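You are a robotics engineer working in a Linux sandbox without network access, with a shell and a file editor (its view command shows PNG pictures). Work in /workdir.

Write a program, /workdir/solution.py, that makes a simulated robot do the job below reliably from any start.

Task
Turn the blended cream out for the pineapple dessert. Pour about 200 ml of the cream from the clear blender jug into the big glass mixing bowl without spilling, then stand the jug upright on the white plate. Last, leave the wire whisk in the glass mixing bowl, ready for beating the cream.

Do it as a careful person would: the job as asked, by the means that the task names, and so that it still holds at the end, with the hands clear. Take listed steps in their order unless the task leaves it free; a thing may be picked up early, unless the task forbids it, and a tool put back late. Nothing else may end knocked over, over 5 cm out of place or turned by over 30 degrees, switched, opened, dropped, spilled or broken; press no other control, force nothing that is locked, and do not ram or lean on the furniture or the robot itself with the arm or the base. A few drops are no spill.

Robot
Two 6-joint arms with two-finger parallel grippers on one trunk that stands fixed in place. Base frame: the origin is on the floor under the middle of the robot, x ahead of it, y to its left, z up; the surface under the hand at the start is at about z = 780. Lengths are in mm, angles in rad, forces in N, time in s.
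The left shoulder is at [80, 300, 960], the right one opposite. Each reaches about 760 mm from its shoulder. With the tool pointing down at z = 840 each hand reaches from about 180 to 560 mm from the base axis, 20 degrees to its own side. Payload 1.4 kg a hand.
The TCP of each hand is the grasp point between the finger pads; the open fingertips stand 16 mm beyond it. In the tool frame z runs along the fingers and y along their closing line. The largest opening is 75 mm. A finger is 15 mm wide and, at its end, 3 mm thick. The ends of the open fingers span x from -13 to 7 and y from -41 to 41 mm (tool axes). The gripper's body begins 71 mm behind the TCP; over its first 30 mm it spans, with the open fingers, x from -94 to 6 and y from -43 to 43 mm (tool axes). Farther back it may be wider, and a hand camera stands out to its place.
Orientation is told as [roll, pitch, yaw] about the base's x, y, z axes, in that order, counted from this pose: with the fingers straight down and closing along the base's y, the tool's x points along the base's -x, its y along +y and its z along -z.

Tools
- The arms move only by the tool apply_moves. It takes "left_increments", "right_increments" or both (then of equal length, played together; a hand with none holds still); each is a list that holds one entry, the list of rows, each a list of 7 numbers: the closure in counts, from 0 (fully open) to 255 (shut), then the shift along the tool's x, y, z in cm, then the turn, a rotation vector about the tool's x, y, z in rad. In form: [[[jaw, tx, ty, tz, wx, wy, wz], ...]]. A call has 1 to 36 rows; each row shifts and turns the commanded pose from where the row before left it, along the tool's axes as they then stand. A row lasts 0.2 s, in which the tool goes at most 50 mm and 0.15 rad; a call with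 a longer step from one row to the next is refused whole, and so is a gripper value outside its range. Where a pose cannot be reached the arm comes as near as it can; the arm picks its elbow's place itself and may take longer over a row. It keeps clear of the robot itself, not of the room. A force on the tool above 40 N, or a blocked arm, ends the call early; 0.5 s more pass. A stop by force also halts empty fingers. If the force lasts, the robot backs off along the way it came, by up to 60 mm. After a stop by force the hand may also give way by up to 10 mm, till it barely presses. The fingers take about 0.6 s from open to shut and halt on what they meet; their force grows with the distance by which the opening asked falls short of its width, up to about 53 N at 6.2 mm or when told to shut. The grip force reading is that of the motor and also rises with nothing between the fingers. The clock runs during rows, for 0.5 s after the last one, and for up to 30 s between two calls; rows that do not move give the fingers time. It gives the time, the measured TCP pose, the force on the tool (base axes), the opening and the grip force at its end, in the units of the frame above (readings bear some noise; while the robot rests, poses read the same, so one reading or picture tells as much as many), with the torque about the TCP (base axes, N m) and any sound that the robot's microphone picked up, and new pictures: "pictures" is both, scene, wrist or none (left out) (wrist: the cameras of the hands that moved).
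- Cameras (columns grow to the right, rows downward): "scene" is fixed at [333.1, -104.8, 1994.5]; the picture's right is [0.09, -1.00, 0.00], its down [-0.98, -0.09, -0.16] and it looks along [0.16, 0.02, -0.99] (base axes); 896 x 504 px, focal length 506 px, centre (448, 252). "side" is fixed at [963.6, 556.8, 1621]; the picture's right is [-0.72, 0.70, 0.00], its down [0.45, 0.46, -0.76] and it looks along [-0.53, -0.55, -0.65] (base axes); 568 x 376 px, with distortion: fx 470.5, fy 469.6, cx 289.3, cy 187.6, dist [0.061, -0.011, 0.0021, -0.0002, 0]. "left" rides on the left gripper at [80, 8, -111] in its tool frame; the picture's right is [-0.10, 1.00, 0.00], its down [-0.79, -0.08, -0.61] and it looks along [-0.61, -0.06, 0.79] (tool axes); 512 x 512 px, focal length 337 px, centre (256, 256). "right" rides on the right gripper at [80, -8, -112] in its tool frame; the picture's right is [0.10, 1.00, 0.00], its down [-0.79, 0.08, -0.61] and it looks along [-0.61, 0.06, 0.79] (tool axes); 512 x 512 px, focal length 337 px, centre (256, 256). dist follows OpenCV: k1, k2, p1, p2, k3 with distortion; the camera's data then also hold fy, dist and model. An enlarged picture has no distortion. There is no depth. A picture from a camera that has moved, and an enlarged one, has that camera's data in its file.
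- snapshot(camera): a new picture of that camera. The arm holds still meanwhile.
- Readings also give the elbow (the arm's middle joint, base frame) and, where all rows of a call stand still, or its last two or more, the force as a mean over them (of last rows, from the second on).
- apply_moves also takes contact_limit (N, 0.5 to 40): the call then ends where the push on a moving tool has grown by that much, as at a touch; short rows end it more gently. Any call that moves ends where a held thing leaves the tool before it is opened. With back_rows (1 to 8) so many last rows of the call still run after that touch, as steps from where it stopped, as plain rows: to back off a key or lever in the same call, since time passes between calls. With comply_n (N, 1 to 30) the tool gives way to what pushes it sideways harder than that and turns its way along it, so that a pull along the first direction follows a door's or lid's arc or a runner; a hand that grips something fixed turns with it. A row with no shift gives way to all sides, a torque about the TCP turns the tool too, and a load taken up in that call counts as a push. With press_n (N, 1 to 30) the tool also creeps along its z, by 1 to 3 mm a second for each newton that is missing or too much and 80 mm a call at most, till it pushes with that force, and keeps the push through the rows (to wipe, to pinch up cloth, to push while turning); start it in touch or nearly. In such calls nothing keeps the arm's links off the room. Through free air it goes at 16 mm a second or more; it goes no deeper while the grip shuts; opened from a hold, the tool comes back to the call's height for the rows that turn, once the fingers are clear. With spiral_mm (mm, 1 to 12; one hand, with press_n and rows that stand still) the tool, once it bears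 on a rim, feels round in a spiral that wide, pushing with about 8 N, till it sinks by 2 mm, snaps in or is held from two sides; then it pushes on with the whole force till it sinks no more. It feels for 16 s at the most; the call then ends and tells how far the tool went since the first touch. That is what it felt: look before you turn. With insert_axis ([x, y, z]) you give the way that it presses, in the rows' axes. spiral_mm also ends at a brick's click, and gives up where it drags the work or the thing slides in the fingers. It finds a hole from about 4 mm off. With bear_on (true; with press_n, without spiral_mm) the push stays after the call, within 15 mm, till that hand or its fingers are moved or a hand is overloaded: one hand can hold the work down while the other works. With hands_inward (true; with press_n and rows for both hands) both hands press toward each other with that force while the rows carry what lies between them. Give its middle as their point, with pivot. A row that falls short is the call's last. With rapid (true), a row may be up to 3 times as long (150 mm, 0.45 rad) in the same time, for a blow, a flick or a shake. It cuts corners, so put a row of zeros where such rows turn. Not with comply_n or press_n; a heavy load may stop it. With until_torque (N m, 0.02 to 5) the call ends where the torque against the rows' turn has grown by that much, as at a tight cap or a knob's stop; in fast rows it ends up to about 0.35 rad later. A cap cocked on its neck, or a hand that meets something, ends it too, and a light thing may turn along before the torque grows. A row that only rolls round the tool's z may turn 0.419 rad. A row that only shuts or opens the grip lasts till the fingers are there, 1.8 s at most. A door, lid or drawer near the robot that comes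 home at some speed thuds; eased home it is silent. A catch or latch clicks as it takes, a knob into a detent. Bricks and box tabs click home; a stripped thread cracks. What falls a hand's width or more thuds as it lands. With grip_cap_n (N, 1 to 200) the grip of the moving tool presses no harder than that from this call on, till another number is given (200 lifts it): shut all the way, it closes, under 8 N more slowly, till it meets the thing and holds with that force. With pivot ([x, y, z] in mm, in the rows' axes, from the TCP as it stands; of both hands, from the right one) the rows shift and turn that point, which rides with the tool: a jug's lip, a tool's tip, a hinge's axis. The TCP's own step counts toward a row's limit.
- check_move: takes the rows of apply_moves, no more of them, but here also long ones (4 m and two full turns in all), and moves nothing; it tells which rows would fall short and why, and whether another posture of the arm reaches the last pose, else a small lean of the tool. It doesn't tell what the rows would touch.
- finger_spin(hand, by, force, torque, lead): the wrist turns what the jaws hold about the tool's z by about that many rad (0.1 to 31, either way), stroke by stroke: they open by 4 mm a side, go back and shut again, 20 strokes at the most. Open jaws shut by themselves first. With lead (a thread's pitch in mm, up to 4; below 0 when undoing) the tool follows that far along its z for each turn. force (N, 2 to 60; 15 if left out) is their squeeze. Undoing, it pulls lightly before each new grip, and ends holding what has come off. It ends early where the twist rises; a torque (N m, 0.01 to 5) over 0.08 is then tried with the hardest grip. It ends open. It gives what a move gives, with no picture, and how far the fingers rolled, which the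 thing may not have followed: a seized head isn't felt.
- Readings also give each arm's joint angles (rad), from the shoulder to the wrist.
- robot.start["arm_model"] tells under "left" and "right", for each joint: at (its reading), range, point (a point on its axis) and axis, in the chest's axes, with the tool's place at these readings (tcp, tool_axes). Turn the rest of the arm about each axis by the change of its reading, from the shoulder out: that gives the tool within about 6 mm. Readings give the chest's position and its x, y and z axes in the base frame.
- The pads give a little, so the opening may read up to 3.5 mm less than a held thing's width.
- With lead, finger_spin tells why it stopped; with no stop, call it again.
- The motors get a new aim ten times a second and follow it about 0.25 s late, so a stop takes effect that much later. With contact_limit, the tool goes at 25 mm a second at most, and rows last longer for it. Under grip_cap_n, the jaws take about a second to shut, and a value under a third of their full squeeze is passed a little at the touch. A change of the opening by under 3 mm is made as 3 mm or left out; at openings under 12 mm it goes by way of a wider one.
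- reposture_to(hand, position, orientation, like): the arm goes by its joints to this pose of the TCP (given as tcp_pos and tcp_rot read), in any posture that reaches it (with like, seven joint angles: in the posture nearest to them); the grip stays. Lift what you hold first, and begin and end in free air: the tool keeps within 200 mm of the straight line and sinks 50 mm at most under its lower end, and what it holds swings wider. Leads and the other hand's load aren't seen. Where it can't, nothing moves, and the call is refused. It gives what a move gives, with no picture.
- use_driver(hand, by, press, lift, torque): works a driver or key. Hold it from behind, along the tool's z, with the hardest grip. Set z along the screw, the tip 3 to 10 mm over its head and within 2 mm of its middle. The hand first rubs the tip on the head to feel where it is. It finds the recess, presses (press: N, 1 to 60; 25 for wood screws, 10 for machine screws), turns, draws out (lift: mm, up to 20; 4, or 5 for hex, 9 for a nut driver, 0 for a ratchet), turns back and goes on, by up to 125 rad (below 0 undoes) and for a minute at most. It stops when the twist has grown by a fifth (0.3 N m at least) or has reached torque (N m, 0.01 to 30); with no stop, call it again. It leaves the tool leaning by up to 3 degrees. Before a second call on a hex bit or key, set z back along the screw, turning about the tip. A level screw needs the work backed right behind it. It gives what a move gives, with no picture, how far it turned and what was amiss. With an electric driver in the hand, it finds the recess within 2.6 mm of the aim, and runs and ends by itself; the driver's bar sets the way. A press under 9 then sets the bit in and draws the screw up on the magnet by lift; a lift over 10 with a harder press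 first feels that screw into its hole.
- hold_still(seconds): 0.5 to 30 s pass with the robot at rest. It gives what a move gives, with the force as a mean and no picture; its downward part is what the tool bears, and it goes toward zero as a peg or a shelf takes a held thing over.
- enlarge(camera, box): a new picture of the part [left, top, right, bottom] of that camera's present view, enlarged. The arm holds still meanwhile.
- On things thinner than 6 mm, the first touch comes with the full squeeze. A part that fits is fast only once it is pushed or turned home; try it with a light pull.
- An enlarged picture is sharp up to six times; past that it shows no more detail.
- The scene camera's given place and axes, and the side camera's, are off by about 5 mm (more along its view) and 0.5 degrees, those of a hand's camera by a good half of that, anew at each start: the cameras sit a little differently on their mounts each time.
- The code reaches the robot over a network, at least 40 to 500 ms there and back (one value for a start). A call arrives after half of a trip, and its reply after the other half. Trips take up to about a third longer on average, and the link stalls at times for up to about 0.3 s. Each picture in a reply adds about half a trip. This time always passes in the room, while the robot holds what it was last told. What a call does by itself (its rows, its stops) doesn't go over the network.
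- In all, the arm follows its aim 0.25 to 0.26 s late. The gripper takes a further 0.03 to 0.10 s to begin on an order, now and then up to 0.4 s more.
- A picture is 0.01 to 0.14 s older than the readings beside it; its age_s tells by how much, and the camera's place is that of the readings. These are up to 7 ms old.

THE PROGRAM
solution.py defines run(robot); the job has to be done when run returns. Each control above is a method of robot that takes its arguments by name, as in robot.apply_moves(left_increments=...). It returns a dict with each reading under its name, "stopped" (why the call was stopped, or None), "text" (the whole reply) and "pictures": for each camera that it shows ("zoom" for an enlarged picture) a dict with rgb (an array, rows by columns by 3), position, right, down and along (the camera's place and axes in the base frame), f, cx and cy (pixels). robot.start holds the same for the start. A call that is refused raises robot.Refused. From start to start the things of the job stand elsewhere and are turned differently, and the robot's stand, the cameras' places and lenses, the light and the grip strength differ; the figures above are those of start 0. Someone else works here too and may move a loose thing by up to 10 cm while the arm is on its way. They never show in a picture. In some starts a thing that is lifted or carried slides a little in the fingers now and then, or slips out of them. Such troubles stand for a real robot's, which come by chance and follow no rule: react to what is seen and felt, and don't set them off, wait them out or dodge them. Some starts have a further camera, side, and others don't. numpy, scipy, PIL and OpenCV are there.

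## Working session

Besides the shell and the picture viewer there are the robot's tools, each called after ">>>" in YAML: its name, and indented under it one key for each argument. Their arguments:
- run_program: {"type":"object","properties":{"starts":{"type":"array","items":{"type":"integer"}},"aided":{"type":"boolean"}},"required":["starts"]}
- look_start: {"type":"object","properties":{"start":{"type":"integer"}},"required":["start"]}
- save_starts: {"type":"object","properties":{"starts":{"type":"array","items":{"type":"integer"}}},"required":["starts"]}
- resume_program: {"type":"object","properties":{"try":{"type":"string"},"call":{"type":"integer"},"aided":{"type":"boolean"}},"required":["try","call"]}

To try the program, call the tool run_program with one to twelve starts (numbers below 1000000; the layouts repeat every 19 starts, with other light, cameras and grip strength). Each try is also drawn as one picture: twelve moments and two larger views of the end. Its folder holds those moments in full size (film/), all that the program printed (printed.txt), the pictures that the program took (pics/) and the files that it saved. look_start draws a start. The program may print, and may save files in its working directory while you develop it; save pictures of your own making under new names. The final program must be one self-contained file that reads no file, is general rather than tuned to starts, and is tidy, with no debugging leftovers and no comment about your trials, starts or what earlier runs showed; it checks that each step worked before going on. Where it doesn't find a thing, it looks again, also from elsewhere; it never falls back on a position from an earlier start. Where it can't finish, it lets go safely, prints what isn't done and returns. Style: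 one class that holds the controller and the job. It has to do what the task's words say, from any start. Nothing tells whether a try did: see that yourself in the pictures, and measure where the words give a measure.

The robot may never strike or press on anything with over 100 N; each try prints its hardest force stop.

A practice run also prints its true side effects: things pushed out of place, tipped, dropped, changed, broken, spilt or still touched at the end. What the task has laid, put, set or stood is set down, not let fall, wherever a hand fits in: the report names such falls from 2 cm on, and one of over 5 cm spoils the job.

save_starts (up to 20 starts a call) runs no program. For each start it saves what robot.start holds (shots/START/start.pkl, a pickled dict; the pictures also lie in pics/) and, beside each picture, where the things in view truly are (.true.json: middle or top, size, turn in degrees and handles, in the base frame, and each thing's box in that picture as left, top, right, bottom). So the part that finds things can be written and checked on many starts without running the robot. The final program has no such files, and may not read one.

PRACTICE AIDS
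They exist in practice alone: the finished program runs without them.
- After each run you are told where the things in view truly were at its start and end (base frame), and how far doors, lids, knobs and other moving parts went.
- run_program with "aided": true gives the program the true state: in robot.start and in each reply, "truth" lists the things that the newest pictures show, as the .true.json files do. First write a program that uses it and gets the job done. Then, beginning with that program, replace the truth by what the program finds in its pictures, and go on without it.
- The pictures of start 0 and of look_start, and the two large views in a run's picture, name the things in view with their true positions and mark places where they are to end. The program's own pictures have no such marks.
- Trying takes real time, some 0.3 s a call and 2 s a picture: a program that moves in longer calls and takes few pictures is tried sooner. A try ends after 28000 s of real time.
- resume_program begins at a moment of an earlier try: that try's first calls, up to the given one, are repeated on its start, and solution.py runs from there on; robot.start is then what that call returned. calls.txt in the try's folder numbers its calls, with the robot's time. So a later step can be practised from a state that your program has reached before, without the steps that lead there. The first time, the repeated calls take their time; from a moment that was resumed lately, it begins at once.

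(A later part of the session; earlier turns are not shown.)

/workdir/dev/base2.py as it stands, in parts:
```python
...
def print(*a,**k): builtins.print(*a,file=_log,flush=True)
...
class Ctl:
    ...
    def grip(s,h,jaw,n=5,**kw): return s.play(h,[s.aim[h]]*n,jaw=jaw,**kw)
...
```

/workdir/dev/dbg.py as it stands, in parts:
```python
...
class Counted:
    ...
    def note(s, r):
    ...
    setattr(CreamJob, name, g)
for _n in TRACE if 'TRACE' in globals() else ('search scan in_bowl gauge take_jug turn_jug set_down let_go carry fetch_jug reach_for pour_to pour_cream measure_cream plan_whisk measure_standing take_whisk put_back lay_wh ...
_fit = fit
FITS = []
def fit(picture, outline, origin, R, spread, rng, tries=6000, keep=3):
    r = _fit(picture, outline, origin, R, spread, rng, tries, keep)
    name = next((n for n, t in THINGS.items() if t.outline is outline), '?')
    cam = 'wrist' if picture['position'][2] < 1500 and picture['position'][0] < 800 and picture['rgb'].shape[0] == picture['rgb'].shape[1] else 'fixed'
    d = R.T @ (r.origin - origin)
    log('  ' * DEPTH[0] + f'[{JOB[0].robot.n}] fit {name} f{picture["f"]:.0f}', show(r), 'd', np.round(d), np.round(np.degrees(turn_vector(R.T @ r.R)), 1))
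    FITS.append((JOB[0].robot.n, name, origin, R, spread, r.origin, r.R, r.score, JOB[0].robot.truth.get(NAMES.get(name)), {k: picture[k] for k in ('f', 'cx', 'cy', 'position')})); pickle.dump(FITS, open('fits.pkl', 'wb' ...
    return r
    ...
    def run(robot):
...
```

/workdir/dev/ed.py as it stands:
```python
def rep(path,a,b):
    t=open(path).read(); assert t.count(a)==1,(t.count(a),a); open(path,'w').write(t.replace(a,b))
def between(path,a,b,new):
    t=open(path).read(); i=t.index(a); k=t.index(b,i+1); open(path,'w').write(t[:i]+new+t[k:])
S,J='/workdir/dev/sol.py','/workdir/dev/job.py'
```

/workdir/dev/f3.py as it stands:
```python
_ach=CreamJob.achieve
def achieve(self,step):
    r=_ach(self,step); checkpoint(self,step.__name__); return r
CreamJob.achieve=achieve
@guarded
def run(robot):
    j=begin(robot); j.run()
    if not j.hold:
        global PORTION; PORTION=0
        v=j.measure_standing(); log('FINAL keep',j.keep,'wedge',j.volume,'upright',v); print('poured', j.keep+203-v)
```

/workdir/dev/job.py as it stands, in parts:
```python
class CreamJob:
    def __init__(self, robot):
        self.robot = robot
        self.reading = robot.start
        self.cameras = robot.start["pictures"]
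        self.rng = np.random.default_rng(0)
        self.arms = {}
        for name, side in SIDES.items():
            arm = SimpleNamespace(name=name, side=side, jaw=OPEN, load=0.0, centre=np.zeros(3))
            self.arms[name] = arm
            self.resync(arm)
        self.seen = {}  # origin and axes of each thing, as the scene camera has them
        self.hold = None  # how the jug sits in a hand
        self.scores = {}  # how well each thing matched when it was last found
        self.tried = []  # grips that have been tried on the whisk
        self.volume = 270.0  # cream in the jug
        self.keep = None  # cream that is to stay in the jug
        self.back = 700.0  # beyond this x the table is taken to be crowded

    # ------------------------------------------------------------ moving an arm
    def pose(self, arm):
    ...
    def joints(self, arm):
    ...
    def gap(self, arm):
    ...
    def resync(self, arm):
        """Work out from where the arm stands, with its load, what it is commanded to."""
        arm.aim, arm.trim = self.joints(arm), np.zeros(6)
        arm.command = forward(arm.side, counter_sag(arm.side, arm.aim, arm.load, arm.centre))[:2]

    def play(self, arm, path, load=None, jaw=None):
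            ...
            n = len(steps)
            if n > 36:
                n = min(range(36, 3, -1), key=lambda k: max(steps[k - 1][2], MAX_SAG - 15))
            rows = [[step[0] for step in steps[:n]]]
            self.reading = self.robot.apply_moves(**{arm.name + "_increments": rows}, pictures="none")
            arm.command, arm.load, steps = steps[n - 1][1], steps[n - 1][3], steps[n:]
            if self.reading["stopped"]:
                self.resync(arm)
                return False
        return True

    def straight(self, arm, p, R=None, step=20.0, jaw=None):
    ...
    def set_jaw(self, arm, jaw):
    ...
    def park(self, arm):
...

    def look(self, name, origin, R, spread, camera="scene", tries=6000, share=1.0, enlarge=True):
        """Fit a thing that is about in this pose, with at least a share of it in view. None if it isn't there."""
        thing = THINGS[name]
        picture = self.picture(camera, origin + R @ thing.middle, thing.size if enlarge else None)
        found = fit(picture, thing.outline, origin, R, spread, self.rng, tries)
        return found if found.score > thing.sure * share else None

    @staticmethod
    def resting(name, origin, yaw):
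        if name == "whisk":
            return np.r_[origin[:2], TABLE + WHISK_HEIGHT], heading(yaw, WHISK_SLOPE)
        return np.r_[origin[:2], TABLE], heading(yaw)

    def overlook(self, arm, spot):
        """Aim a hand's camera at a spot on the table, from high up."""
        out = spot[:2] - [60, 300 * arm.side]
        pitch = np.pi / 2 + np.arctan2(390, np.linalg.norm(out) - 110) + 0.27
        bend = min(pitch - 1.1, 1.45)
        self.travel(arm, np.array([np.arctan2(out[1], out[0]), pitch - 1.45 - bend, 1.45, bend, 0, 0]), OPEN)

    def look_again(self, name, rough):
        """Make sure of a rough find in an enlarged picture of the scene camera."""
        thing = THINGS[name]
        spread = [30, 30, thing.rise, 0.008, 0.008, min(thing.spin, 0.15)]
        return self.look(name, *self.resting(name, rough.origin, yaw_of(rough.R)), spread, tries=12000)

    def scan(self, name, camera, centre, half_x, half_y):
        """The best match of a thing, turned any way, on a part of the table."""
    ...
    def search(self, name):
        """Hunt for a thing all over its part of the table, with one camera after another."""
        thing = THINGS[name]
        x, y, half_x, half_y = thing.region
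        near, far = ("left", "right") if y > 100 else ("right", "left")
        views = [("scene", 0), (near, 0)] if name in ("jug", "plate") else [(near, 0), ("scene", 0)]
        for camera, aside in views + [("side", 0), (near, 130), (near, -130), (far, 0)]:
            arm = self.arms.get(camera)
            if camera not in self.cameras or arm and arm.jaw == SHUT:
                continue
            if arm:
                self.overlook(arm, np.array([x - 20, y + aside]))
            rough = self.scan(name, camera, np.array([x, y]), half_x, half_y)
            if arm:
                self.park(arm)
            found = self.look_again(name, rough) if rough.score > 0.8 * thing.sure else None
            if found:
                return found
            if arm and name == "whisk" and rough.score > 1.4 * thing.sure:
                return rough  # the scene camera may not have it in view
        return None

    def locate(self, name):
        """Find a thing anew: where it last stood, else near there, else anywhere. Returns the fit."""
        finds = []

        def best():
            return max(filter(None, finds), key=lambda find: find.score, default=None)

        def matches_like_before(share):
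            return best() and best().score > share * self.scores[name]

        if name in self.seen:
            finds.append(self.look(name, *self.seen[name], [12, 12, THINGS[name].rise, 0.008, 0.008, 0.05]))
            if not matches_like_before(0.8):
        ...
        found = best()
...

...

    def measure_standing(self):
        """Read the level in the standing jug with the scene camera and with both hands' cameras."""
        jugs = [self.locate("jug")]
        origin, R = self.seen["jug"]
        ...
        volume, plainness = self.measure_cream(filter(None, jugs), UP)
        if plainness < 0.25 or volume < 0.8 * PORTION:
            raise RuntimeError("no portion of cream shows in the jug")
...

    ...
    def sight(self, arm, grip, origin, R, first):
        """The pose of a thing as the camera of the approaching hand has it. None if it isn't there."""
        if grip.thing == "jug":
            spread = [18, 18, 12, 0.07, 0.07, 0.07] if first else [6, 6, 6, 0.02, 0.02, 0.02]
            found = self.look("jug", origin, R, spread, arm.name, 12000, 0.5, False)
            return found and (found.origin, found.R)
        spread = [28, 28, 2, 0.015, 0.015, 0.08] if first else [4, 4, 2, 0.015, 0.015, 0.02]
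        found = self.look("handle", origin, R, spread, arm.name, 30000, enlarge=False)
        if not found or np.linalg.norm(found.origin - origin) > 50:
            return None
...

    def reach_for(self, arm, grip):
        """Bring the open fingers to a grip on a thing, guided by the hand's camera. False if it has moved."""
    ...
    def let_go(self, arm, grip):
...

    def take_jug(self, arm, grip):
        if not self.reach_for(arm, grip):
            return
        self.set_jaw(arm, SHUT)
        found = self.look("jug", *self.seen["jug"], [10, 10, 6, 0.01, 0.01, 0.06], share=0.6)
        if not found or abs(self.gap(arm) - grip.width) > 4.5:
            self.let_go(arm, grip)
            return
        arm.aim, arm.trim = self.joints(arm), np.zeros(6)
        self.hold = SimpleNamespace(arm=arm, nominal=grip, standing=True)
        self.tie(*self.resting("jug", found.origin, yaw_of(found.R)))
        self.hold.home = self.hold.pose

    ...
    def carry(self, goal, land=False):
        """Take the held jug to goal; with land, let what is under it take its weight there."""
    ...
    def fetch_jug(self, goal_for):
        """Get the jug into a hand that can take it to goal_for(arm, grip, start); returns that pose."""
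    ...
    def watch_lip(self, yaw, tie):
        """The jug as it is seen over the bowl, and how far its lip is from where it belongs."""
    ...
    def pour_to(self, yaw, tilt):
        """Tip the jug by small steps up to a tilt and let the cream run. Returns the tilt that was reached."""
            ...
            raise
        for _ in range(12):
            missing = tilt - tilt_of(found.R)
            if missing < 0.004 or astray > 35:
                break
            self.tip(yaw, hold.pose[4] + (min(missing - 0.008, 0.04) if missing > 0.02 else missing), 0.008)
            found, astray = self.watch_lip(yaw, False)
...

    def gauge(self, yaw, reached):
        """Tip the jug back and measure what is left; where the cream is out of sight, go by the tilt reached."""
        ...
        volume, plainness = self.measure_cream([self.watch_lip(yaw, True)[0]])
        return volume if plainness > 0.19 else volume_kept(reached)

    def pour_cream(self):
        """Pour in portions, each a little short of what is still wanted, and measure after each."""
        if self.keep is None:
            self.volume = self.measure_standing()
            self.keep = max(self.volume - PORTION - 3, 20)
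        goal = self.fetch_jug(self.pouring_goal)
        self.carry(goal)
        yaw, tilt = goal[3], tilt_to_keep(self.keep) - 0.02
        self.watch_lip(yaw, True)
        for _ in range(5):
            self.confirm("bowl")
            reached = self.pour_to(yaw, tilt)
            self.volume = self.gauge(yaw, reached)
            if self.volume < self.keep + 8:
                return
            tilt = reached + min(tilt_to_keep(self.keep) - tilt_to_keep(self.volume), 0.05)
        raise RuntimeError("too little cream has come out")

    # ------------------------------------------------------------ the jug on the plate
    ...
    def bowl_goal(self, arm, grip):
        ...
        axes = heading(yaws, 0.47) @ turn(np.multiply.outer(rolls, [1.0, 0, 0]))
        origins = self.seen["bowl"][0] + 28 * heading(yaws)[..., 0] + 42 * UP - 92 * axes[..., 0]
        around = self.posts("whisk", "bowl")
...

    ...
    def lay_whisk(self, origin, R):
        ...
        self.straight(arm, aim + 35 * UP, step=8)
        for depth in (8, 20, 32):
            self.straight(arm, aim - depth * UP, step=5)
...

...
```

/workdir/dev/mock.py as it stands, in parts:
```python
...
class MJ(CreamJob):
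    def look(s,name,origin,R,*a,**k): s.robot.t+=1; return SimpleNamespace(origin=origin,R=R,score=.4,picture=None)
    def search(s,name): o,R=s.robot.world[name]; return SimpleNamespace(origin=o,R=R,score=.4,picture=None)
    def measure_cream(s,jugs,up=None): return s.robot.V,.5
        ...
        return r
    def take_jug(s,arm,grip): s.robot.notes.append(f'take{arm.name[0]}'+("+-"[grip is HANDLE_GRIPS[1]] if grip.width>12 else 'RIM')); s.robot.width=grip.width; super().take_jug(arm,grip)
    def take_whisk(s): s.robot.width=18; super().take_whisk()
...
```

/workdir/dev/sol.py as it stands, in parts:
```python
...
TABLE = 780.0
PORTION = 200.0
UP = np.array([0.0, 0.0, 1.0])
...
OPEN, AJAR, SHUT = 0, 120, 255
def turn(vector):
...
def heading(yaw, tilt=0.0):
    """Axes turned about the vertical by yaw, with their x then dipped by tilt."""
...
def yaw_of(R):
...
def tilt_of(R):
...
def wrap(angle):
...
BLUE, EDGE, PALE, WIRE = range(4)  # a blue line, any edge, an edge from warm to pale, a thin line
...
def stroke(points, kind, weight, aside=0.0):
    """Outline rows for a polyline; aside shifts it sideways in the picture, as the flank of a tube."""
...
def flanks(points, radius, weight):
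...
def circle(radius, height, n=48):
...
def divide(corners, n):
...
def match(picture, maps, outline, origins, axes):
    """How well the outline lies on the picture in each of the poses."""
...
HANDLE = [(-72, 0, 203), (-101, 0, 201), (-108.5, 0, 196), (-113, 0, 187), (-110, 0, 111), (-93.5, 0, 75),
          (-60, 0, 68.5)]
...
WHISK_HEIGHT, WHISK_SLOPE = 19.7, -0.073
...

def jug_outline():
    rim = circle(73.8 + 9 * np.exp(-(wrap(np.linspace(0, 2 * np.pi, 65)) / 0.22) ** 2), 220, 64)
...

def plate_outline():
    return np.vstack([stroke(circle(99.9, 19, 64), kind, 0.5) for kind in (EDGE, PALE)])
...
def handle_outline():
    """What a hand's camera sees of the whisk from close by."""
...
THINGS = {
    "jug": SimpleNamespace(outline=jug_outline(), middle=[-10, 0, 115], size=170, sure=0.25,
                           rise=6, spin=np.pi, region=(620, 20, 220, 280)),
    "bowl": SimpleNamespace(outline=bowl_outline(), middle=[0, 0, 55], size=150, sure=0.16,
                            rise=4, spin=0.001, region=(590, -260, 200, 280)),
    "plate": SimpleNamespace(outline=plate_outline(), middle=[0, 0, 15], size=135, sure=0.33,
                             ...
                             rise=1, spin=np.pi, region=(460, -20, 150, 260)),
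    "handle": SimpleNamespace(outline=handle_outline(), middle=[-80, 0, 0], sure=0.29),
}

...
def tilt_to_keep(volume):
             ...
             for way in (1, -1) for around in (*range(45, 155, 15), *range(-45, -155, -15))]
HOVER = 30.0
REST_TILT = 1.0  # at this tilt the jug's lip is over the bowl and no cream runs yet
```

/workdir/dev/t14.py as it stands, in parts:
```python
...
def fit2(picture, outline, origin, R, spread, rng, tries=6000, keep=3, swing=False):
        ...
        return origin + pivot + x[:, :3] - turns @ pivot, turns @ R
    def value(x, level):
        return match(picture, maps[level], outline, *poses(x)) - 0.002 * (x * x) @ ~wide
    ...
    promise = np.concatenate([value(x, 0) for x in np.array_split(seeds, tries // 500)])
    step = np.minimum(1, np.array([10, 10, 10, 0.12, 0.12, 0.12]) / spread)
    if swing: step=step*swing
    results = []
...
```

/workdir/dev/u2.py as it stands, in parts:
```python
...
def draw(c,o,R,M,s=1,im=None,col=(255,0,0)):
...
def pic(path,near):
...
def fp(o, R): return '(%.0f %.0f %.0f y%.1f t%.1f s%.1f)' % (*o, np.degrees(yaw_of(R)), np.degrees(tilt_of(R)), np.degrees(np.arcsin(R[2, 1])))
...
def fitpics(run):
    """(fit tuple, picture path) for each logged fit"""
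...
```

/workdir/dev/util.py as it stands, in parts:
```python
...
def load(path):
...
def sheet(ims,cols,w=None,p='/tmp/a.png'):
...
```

```bash
cd /workdir/dev; python - <<'EOF'
from ed import *
between(S,'def fit(','    def value(x, level)','''def fit(picture, outline, origin, R, spread, rng, tries=6000, keep=3, pivot=None):
    """The pose near the given one in which the outline matches best.

    spread holds the doubt in x, y, z and in the turns about them; a wide one is searched evenly.
    The turns go round pivot, or round the outline's middle."""
    maps, spread = picture["maps"], np.array(spread, float)
    middle = origin + R @ np.average(outline[:, :3], 0, np.abs(outline[:, 9]))
    pivot = middle if pivot is None else pivot
    wide = spread > [45, 45, 45, 1.5, 1.5, 1.5]

    def poses(x):
        x = x * spread
        turns = turn(x[:, 3:] * [1, 1, 0]) @ turn(x[:, 3:] * UP)
        return pivot + x[:, :3] + turns @ (origin - pivot), turns @ R

''')
rep(S,'''    step = np.minimum(1, np.array([10, 10, 10, 0.12, 0.12, 0.12]) / spread)
''','''    step = np.minimum(1, np.repeat([10, 10 / (83 + np.linalg.norm(middle - pivot))], 3) / spread)
''')
between(S,'def jug_outline','def plate_outline','''def jug_outline(band, brim, handle):
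    """The blue band under the rim, the rim and the handle count by these weights."""
    rim = circle(73.8 + 9 * np.exp(-(wrap(np.linspace(0, 2 * np.pi, 65)) / 0.22) ** 2), 220, 64)
    return np.vstack([stroke(circle(69.8, 202.5), BLUE, band), stroke(rim, BLUE, brim), stroke(rim, EDGE, 0.1),
                      stroke(circle(47, 17.5, 32), EDGE, 0.08), stroke(circle(46.5, -3.5, 32), EDGE, 0.08),
                      flanks(divide(HANDLE, 24), 8.1, handle),
                      flanks(divide([(0, 0, 21), (0, 0, 195)], 10), np.linspace(50, 69.5, 11), 0.07)])


def bowl_outline():
    axis = divide([(0, 0, 10), (0, 0, 90)], 12)
    rings = ((115.3, 99, 64, 0.15), (47.5, 3, 32, 0.12), (65, 6, 32, 0.15))
    return np.vstack([stroke(circle(r, h, n), EDGE, weight) for r, h, n, weight in rings]
                     + [flanks(circle(117, 100, 64), 2.4, 0.43),
                        flanks(axis, np.interp(axis[:, 2], [10, 37, 63, 90], [68.5, 92.6, 105.2, 112.3]), 0.15)])


''')
rep(S,'outline=jug_outline(), ','outline=jug_outline(0.35, 0.17, 0.19), ')
rep(S,'''    "handle": SimpleNamespace(outline=handle_outline(), middle=[-80, 0, 0], sure=0.29),
''','''    "near jug": SimpleNamespace(outline=jug_outline(0.2, 0.45, 0.25), middle=[-10, 0, 115], sure=0.15),
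    "near whisk": SimpleNamespace(outline=handle_outline(), middle=[-80, 0, 0], sure=0.29),
''')
between(J,'    @staticmethod\n    def resting','    def overlook','''    def glimpse(self, name, origin, R, arm, share=1.0):
        """Fit a thing in the picture of a hand's camera, which may point some degrees off its reading."""
        thing = THINGS[name]
        picture = self.picture(arm.name, origin + R @ thing.middle)
        rough = fit(picture, thing.outline, origin, R, [13, 13, 10, 0.06, 0.06, 0.06], self.rng, 60000, 12,
                    picture["position"])
        found = fit(picture, thing.outline, rough.origin, rough.R, [5, 5, 5, 0.03, 0.03, 0.06], self.rng)
        return found if found.score > thing.sure * share else None

    @staticmethod
    def resting(name, origin, yaw):
        if name == "whisk":
            return np.r_[origin[:2], TABLE + WHISK_HEIGHT], heading(yaw, WHISK_SLOPE)
        return np.r_[origin[:2], TABLE], heading(yaw)

''')
rep(J,'''    def look_again(self, name, rough):''','''    def look_again(self, name, rough, share=1.0):''')
rep(J,'''spread, tries=12000)

    def scan''','''spread, tries=12000, share=share)

    def scan''')
between(J,'            found = self.look_again(name, rough) if','        return None\n\n    def locate','''            plain = rough.score > 1.4 * thing.sure
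            found = self.look_again(name, rough, 0.7 if plain else 1.0) if rough.score > 0.8 * thing.sure else None
            if found:
                return found
            if plain and arm and name == "whisk":
                return rough  # the scene camera may not have it in view
''')
between(J,'    def locate(','    @staticmethod\n    def measure_cream','''    def note(self, name, found):
        self.seen[name], self.scores[name] = self.resting(name, found.origin, yaw_of(found.R)), found.score

    def find(self, name):
        """Look for a thing where it last stood, else near there, else anywhere. A hand at work may half hide it."""
        thing, finds = THINGS[name], []

        def best():
            return max(filter(None, finds), key=lambda find: find.score, default=None)

        def matches_like_before(share):
            return best() and best().score > share * self.scores[name]

        if name in self.seen:
            share = 0.55 if self.hold else np.clip(0.7 * self.scores[name] / thing.sure, 0.55, 1)
            finds.append(self.look(name, *self.seen[name], [12, 12, thing.rise, 0.008, 0.008, 0.05], share=share))
            if not matches_like_before(0.8):
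                finds.append(self.look_again(name, self.scan(name, "scene", self.seen[name][0], 120, 120)))
        if not matches_like_before(0.3 if self.hold else 0.55):
            finds.append(self.search(name))
        if not best():
            raise RuntimeError(f"the {name} is nowhere to be seen")
        return best()

    def locate(self, name):
        found = self.find(name)
        self.note(name, found)
        return found

    def confirm(self, name):
        """Make sure that a thing still stands where the present move expects it."""
        found = self.find(name)
        if np.linalg.norm((found.origin - self.seen[name][0])[:2]) > (12 if name == "plate" else 25):
            self.note(name, found)
            raise RuntimeError(f"the {name} has been moved")

    def view_jug(self):
        """Fits of the standing jug by the scene camera and both hands' cameras; together they settle its handle."""
        outline, jugs = THINGS["jug"].outline, [self.locate("jug")]
        for arm in self.arms.values():
            self.overlook(arm, self.seen["jug"][0])
            rough = self.glimpse("jug", *self.seen["jug"], arm, 0.6)
            if rough:
                jugs.append(self.look("jug", rough.origin, rough.R, [4, 4, 4, 0.02, 0.02, 0.02], arm.name, share=0.6))
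            self.park(arm)
        jugs = list(filter(None, jugs))
        turns = heading(np.radians(np.arange(360.0)))
        total = sum(maximum_filter1d(match(jug.picture, jug.picture["maps"][1], outline, jug.origin, jug.R @ turns),
                                     11, mode="wrap") for jug in jugs)
        best = turns[uniform_filter1d(total, 7, mode="wrap").argmax()]
        jugs = [fit(jug.picture, outline, jug.origin, jug.R @ best, [4, 4, 4, 0.008, 0.008, 0.08], self.rng)
                for jug in jugs]
        self.note("jug", jugs[0])
        return jugs

''')
between(J,'    def measure_standing','        if plainness < 0.25 or','''    def measure_standing(self):
        volume, plainness = self.measure_cream(self.view_jug(), UP)
''')
between(J,'        if grip.thing == "jug":\n            spread = [18','        if not found or np.linalg.norm(found.origin - origin) > 50','''        if grip.thing == "jug":
            found = self.glimpse("near jug", origin, R, arm) if first else \\
                self.look("near jug", origin, R, [6, 6, 6, 0.02, 0.02, 0.02], arm.name, 12000, enlarge=False)
            return found and (found.origin, found.R)
        spread = [28, 28, 2, 0.015, 0.015, 0.08] if first else [4, 4, 2, 0.015, 0.015, 0.02]
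        found = self.look("near whisk", origin, R, spread, arm.name, 30000, enlarge=False)
''')
rep(J,'''                return False
            origin = origin + 10 * UP
''','''                return False
''')
between(J,'    def take_jug(','        arm.aim, arm.trim = self.joints(arm), np.zeros(6)\n        self.hold = SimpleNamespace(arm=arm, nominal=grip, standing','''    def take_jug(self, arm, grip):
        if not self.reach_for(arm, grip):
            self.view_jug()
            raise RuntimeError("the jug was not where the hand went for it")
        self.set_jaw(arm, SHUT)
        found = self.look("jug", *self.seen["jug"], [10, 10, 6, 0.01, 0.01, 0.06], share=0.7)
        if not found or abs(self.gap(arm) - grip.width) > 4.5:
            self.let_go(arm, grip)
            self.view_jug()
            raise RuntimeError("the fingers have missed the jug")
''')
rep(J,'''        for _ in range(12):
            missing = tilt - tilt_of(found.R)''','''        for _ in range(15):
            missing = tilt - tilt_of(found.R)''')
rep(J,'hold.pose[4] + (min(missing - 0.008, 0.04) if missing > 0.02 else missing), 0.008)','hold.pose[4] + np.clip(0.6 * missing, 0.006, 0.04), 0.008)')
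rep(J,'return volume if plainness > 0.19 else','return volume if plainness > 0.24 else')
between(J,'        if self.keep is None:','        raise RuntimeError("too little','''        if self.keep is None:
            self.volume = self.measure_standing()
            self.keep = max(self.volume - PORTION, 20)
            self.tilt = tilt_to_keep(self.keep) - 0.02
        goal = self.fetch_jug(self.pouring_goal)
        self.carry(goal)
        yaw = goal[3]
        self.watch_lip(yaw, True)
        for _ in range(5):
            self.confirm("bowl")
            reached = self.pour_to(yaw, self.tilt)
            self.volume = self.gauge(yaw, reached)
            if self.volume < self.keep + 8:
                return
            self.tilt = reached + min(tilt_to_keep(self.keep) - tilt_to_keep(self.volume), 0.05)
''')
rep(J,'''        self.keep = None  # cream that is to stay in the jug
''','''        self.keep = None  # cream that is to stay in the jug
        self.tilt = None  # how far the jug is to be tipped for the next portion
''')
between(J,'        self.set_jaw(arm, SHUT)\n        found = self.look("whisk", origin + 50','        for depth in (8, 20, 32)','')
rep(J,'+ 28 * heading(yaws)[..., 0] + 42 * UP','+ INSET * heading(yaws)[..., 0] + 42 * UP')
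rep(S,'HOVER = 30.0\n','HOVER = 30.0\nINSET = 16.0\n')
rep('dbg.py','''def fit(picture, outline, origin, R, spread, rng, tries=6000, keep=3):
    r = _fit(picture, outline, origin, R, spread, rng, tries, keep)''','''def fit(picture, outline, origin, R, spread, rng, tries=6000, keep=3, pivot=None):
    r = _fit(picture, outline, origin, R, spread, rng, tries, keep, pivot)''')
rep('dbg.py',"'search scan in_bowl","'search scan view_jug in_bowl")
rep('mock.py',"    def search(s,name)","    def glimpse(s,name,origin,R,*a,**k): return s.look(name,origin,R)\n    def view_jug(s): return [s.locate('jug')]\n    def search(s,name)")
rep('f3.py','j.keep+203-v','j.keep+200-v')
EOF
cat > t18.py <<'EOF'
exec(open('u2.py').read())
D=pickle.load(open('sights.pkl','rb')); g=np.array([-60,0,190.]); O=THINGS['near jug'].outline
for run,p,n,o0,R0,o1,R1,*_ in D:
    c=pic(p,o0+R0@THINGS['jug'].middle); t=time.time(); out=[]
    for s in range(2 if run!='030_start35' else 4):
        a=fit(c,O,o0,R0,[13,13,10,.06,.06,.06],rng,60000,12,c['position']); r=fit(c,O,a.origin,a.R,[5,5,5,.03,.03,.06],rng)
        out.append('%.2f/%.0f'%(r.score,np.linalg.norm(r.origin+r.R@g-o1-R1@g)))
    print(run[9:],*out,end=' | ')
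print(time.time()-t)
EOF
python mock.py | cut -c1-150 | head -30; python t18.py
```

```text
0  taker+ down(500,-100,-100) takel+ down(468,302,-119) whiskr5y108 V73 t255 n76 m0.09 sag40 c(70, 'park') cpu1 
1  taker+ down(494,236,20) whiskr2y77 V73 t205 n60 m0.09 sag68 c(65, 'carry_whisk') cpu0 
2  takel- down!(650,25,80) taker- down(650,0,59) takel- down(570,210,100) whiskr7y118 V73 t301 n91 m0.09 sag66 c(41, 'park') cpu2 
3  takel- down(575,50,90) taker- down(575,25,70) takel- down(533,309,105) whiskr5y102 V73 t306 n91 m0.09 sag67 c(73, 'park') cpu2 
4  taker- down(482,248,80) whiskr5y124 V73 t205 n61 m0.02 sag65 c(57, 'carry_whisk') cpu0 
5  taker+ down(550,-25,-90) takel+ down(457,320,-105) whiskr5y118 V73 t255 n76 m0.09 sag48 c(78, 'park') cpu1 
6  taker+ down(481,249,25) whiskr5y140 V73 t206 n61 m0.04 sag65 c(93, 'park') cpu0 
7  takelRIM down(575,25,110) taker- down(575,0,70) takel- down(629,239,119) whiskr2y-87 V73 t300 n90 m0.09 sag68 c(37, 'carry_whisk') cpu6 
8  taker+ down(575,100,-80) takel+ down(502,357,-105) whiskr2y-67 V73 t254 n75 m0.09 sag61 c(26, 'carry_whisk') cpu1 
9  taker- down(575,-100,59) takel- down(518,316,105) whiskl9y-120 whiskr15y122 V73 t308 n95 m0.09 sag59 c(31, 'carry_whisk') cpu2 
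10  takel+ down(459,363,-105) whiskr5y-118 V73 t203 n60 m0.09 sag56 c(68, 'carry_whisk') cpu0 
11  takelRIM down(600,175,110) taker- down(600,125,70) takel- down(494,347,105) whiskr7y-108 V73 t299 n91 m0.09 sag68 c(44, 'park') cpu4 
12  taker+ down(600,-100,-100) takel+ down(588,282,-119) whiskr7y-118 V73 t254 n75 m0.09 sag49 c(45, 'park') cpu1 
13  taker- down(442,204,170) whiskr5y118 V73 t206 n61 m0.09 sag59 c(69, 'carry_whisk') cpu0 
14  taker- down(600,0,70) takel- down(556,293,110) whiskr18y-90 V73 t257 n76 m0.09 sag69 c(23, 'carry_whisk') cpu1 
15  taker- down(525,150,80) takel- down(461,344,105) whiskr5y98 V73 t255 n76 m0.09 sag67 c(81, 'park') cpu1 
16  takel+ down!(575,25,-70) taker+ down(575,25,-70) takel+ down(571,275,-119) whiskr7y-98 V73 t298 n89 m0.09 sag66 c(45, 'park') cpu2 
17  takel+ down!(600,-100,-110) taker+ down(600,-100,-110) takel+ down(482,307,-119) whiskr2y-87 V73 t299 n89 m0.09 sag44 c(60, 'carry_whisk') cpu2 
18  taker+ down(550,0,-70) takel+ down(485,338,-105) whiskr5y118 V73 t256 n76 m0.09 sag62 c(81, 'park') cpu1 
22 0.29/1 0.29/1 | 22 0.29/0 0.29/0 | 22 0.28/1 0.28/1 | 25 0.28/2 0.28/2 | 25 0.33/1 0.33/1 | 27 0.29/0 0.28/4 | 27 0.31/1 0.30/3 | 30 0.34/0 0.35/0 | 30 0.34/0 0.34/0 | 31 0.31/0 0.31/0 | 31 0.33/0 0.33/0 | 32 0.30/0 0.30/0 | 33 0.26/1 0.26/1 | 33 0.26/1 0.26/1 | 34 0.27/0 0.28/0 | 34 0.27/0 0.27/0 | 35 0.27/58 0.27/58 0.27/58 0.27/58 | 35 0.28/47 0.28/49 0.28/50 0.28/51 | 35 0.26/7 0.26/6 0.26/6 0.26/6 | 35 0.29/1 0.29/1 0.29/1 0.29/1 | 35 0.30/20 0.30/21 0.30/21 0.30/20 | 36 0.34/0 0.34/4 | 36 0.30/0 0.30/1 | 36 0.34/6 0.34/6 | 37 0.28/4 0.28/4 | 37 0.32/0 0.32/0 | 30 0.35/0 0.35/0 | 30 0.36/3 0.36/3 | 30 0.27/1 0.27/1 | 7 0.36/0 0.37/0 | 7 0.28/0 0.28/0 | 0 0.31/0 0.31/1 | 10 0.33/0 0.33/0 | 2 0.34/0 0.34/0 | 2 0.29/1 0.29/0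 | 2 0.23/13 0.25/28 | 7 0.36/1 0.36/1 | 7 0.45/0 0.45/0 | 7 0.43/0 0.43/0 | 7 0.31/6 0.31/6 | 7 0.32/0 0.32/0 | 9 0.26/0 0.25/0 | 9 0.25/0 0.25/0 | 10.5170419216156
```

```bash
cd /workdir/dev; cat > t19.py <<'EOF'
exec(open('u2.py').read())
D=pickle.load(open('sights.pkl','rb')); g=np.array([-60,0,190.]); O=THINGS['near jug'].outline
run,p,n,o0,R0,o1,R1,*_=[d for d in D if d[0]=='029_start2'][2]
c=pic(p,o0+R0@THINGS['jug'].middle); ims=[draw(c,o0,R0,O),draw(c,o1,R1,O)]; print(fp(o0,R0),fp(o1,R1),match(c,c['maps'][2],O,o1[None],R1[None]))
for s in range(4):
    a=fit(c,O,o0,R0,[13,13,10,.06,.06,.06],rng,60000,12,c['position']); r=fit(c,O,a.origin,a.R,[5,5,5,.03,.03,.06],rng); print(fp(a.origin,a.R),a.score,fp(r.origin,r.R),r.score); ims.append(draw(c,r.origin,r.R,O))
for f,p in fitpics(run):
    if n<f[0]<n+3: print(fp(f[5],f[6]))
sheet([i[:300] for i in ims],3)
EOF
python t19.py
```

```text
(532 -36 780 y77.7 t-0.0 s0.0) (517 -76 795 y88.2 t7.9 s-1.3) [0.29]
(567 -67 799 y73.9 t5.5 s-7.5) 0.21588364527865703 (567 -68 800 y72.2 t5.6 s-7.7) 0.24531481551643672
(567 -67 799 y77.5 t5.9 s-7.6) 0.20805205477479644 (567 -67 799 y73.2 t5.6 s-7.6) 0.23962875968969635
(572 -69 802 y75.8 t6.3 s-7.1) 0.21676592679487577 (572 -70 801 y75.7 t6.4 s-7.4) 0.24633401603890479
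(572 -69 802 y75.3 t6.3 s-7.2) 0.21818997082935687 (572 -70 802 y75.5 t6.4 s-7.4) 0.24607477850343043
(519 -78 791 y87.1 t8.4 s-1.6)
```

View /tmp/a.png

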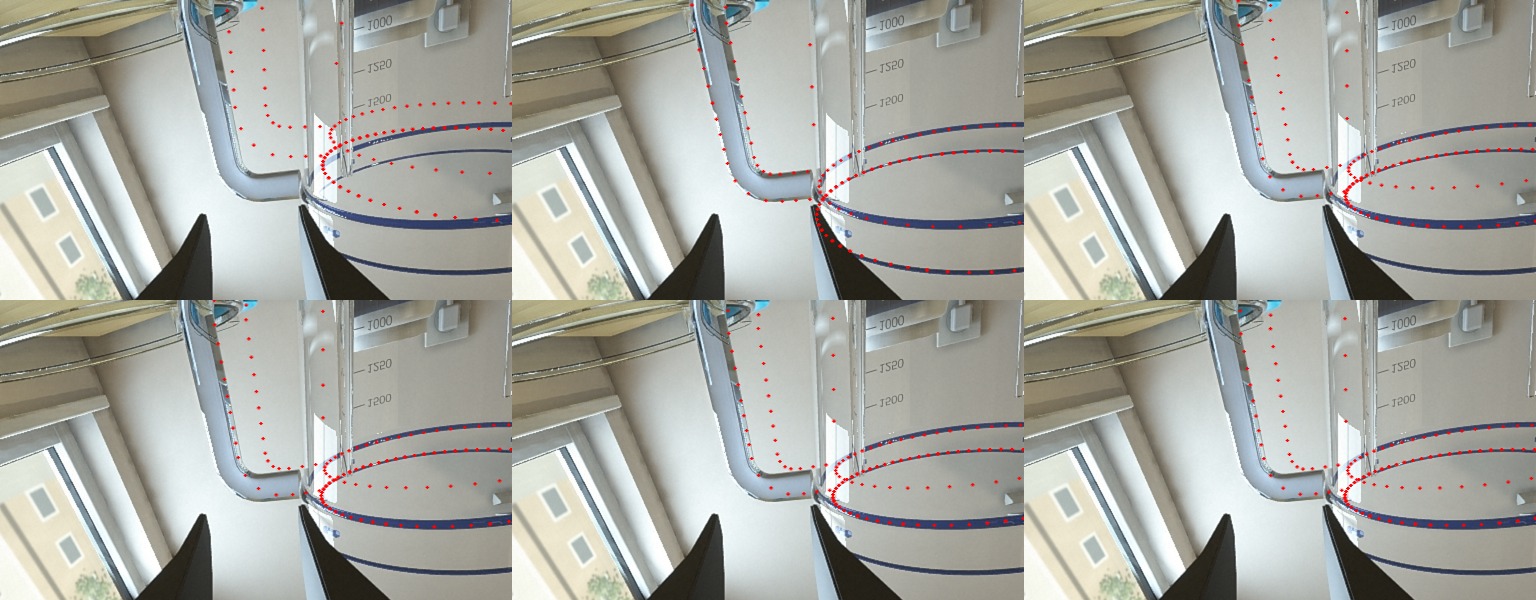

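```bash
cd /workdir/dev; python - <<'EOF'
from ed import *
rep(S,'''        turns = turn(x[:, 3:] * [1, 1, 0]) @ turn(x[:, 3:] * UP)
        return pivot + x[:, :3] + turns @ (origin - pivot), turns @ R
''','''        tilts = turn(x[:, 3:] * [1, 1, 0])
        turns = tilts @ turn(x[:, 3:] * UP)
        return pivot + x[:, :3] + tilts @ (middle - pivot) + turns @ (origin - middle), turns @ R
''')
rep(S,"    The turns go round pivot, or round the outline's middle.","    The turns go round the outline's middle, but those about x and y round pivot if one is given.")
rep(S,'''    step = np.minimum(1, np.repeat([10, 10 / (83 + np.linalg.norm(middle - pivot))], 3) / spread)
''','''    tipping = 10 / (83 + np.linalg.norm(middle - pivot))
    step = np.minimum(1, np.array([10, 10, 10, tipping, tipping, 0.12]) / spread)
''')
EOF
cat > t18.py <<'EOF'
exec(open('u2.py').read())
from multiprocessing import Pool
D=pickle.load(open('sights.pkl','rb')); g=np.array([-60,0,190.]); O=THINGS['near jug'].outline
def one(d):
    run,p,n,o0,R0,o1,R1,*_=d
    c=pic(p,o0+R0@THINGS['jug'].middle); out=[]
    for s in range(3):
        a=fit(c,O,o0,R0,[17,17,11,.06,.06,.09],rng,80000,14,c['position']); r=fit(c,O,a.origin,a.R,[5,5,5,.03,.03,.06],rng)
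        out.append('%.2f/%.0f'%(r.score,np.linalg.norm(r.origin+r.R@g-o1-R1@g)))
    return run[9:]+' '+' '.join(out)
with Pool(2) as P: print(' | '.join(P.map(one,D)))
EOF
OMP_NUM_THREADS=1 python t18.py
```

```text
22 0.29/1 0.29/1 0.29/1 | 22 0.29/5 0.29/0 0.29/0 | 22 0.28/1 0.28/1 0.28/1 | 25 0.28/1 0.28/2 0.28/2 | 25 0.33/1 0.33/1 0.32/2 | 27 0.29/0 0.29/0 0.29/0 | 27 0.30/3 0.30/3 0.30/3 | 30 0.34/0 0.34/0 0.34/0 | 30 0.34/0 0.34/0 0.34/0 | 31 0.31/0 0.31/0 0.30/2 | 31 0.32/1 0.33/0 0.33/1 | 32 0.30/0 0.30/0 0.30/0 | 33 0.26/0 0.26/1 0.26/1 | 33 0.25/0 0.25/1 0.25/0 | 34 0.28/0 0.27/0 0.28/0 | 34 0.27/0 0.27/0 0.27/0 | 35 0.27/57 0.27/57 0.27/59 | 35 0.29/47 0.29/47 0.29/47 | 35 0.26/0 0.26/7 0.26/0 | 35 0.30/0 0.30/0 0.29/1 | 35 0.30/20 0.30/19 0.30/19 | 36 0.34/0 0.34/0 0.34/0 | 36 0.30/0 0.30/0 0.30/1 | 36 0.34/0 0.34/1 0.34/1 | 37 0.28/0 0.28/0 0.28/0 | 37 0.32/0 0.32/0 0.32/0 | 30 0.35/0 0.35/0 0.35/0 | 30 0.36/3 0.36/3 0.36/3 | 30 0.28/1 0.28/1 0.28/1 | 7 0.37/0 0.37/0 0.37/0 | 7 0.28/6 0.28/6 0.28/6 | 0 0.31/0 0.31/0 0.31/0 | 10 0.33/0 0.33/0 0.33/0 | 2 0.35/1 0.35/0 0.35/0 | 2 0.29/3 0.29/2 0.29/3 | 2 0.29/0 0.29/0 0.29/0 | 7 0.36/1 0.36/1 0.35/1 | 7 0.47/1 0.47/1 0.47/1 | 7 0.43/0 0.43/0 0.43/0 | 7 0.31/0 0.31/0 0.31/0 | 7 0.32/0 0.32/0 0.32/0 | 9 0.26/0 0.26/0 0.26/0 | 9 0.25/0 0.25/0 0.25/0
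```

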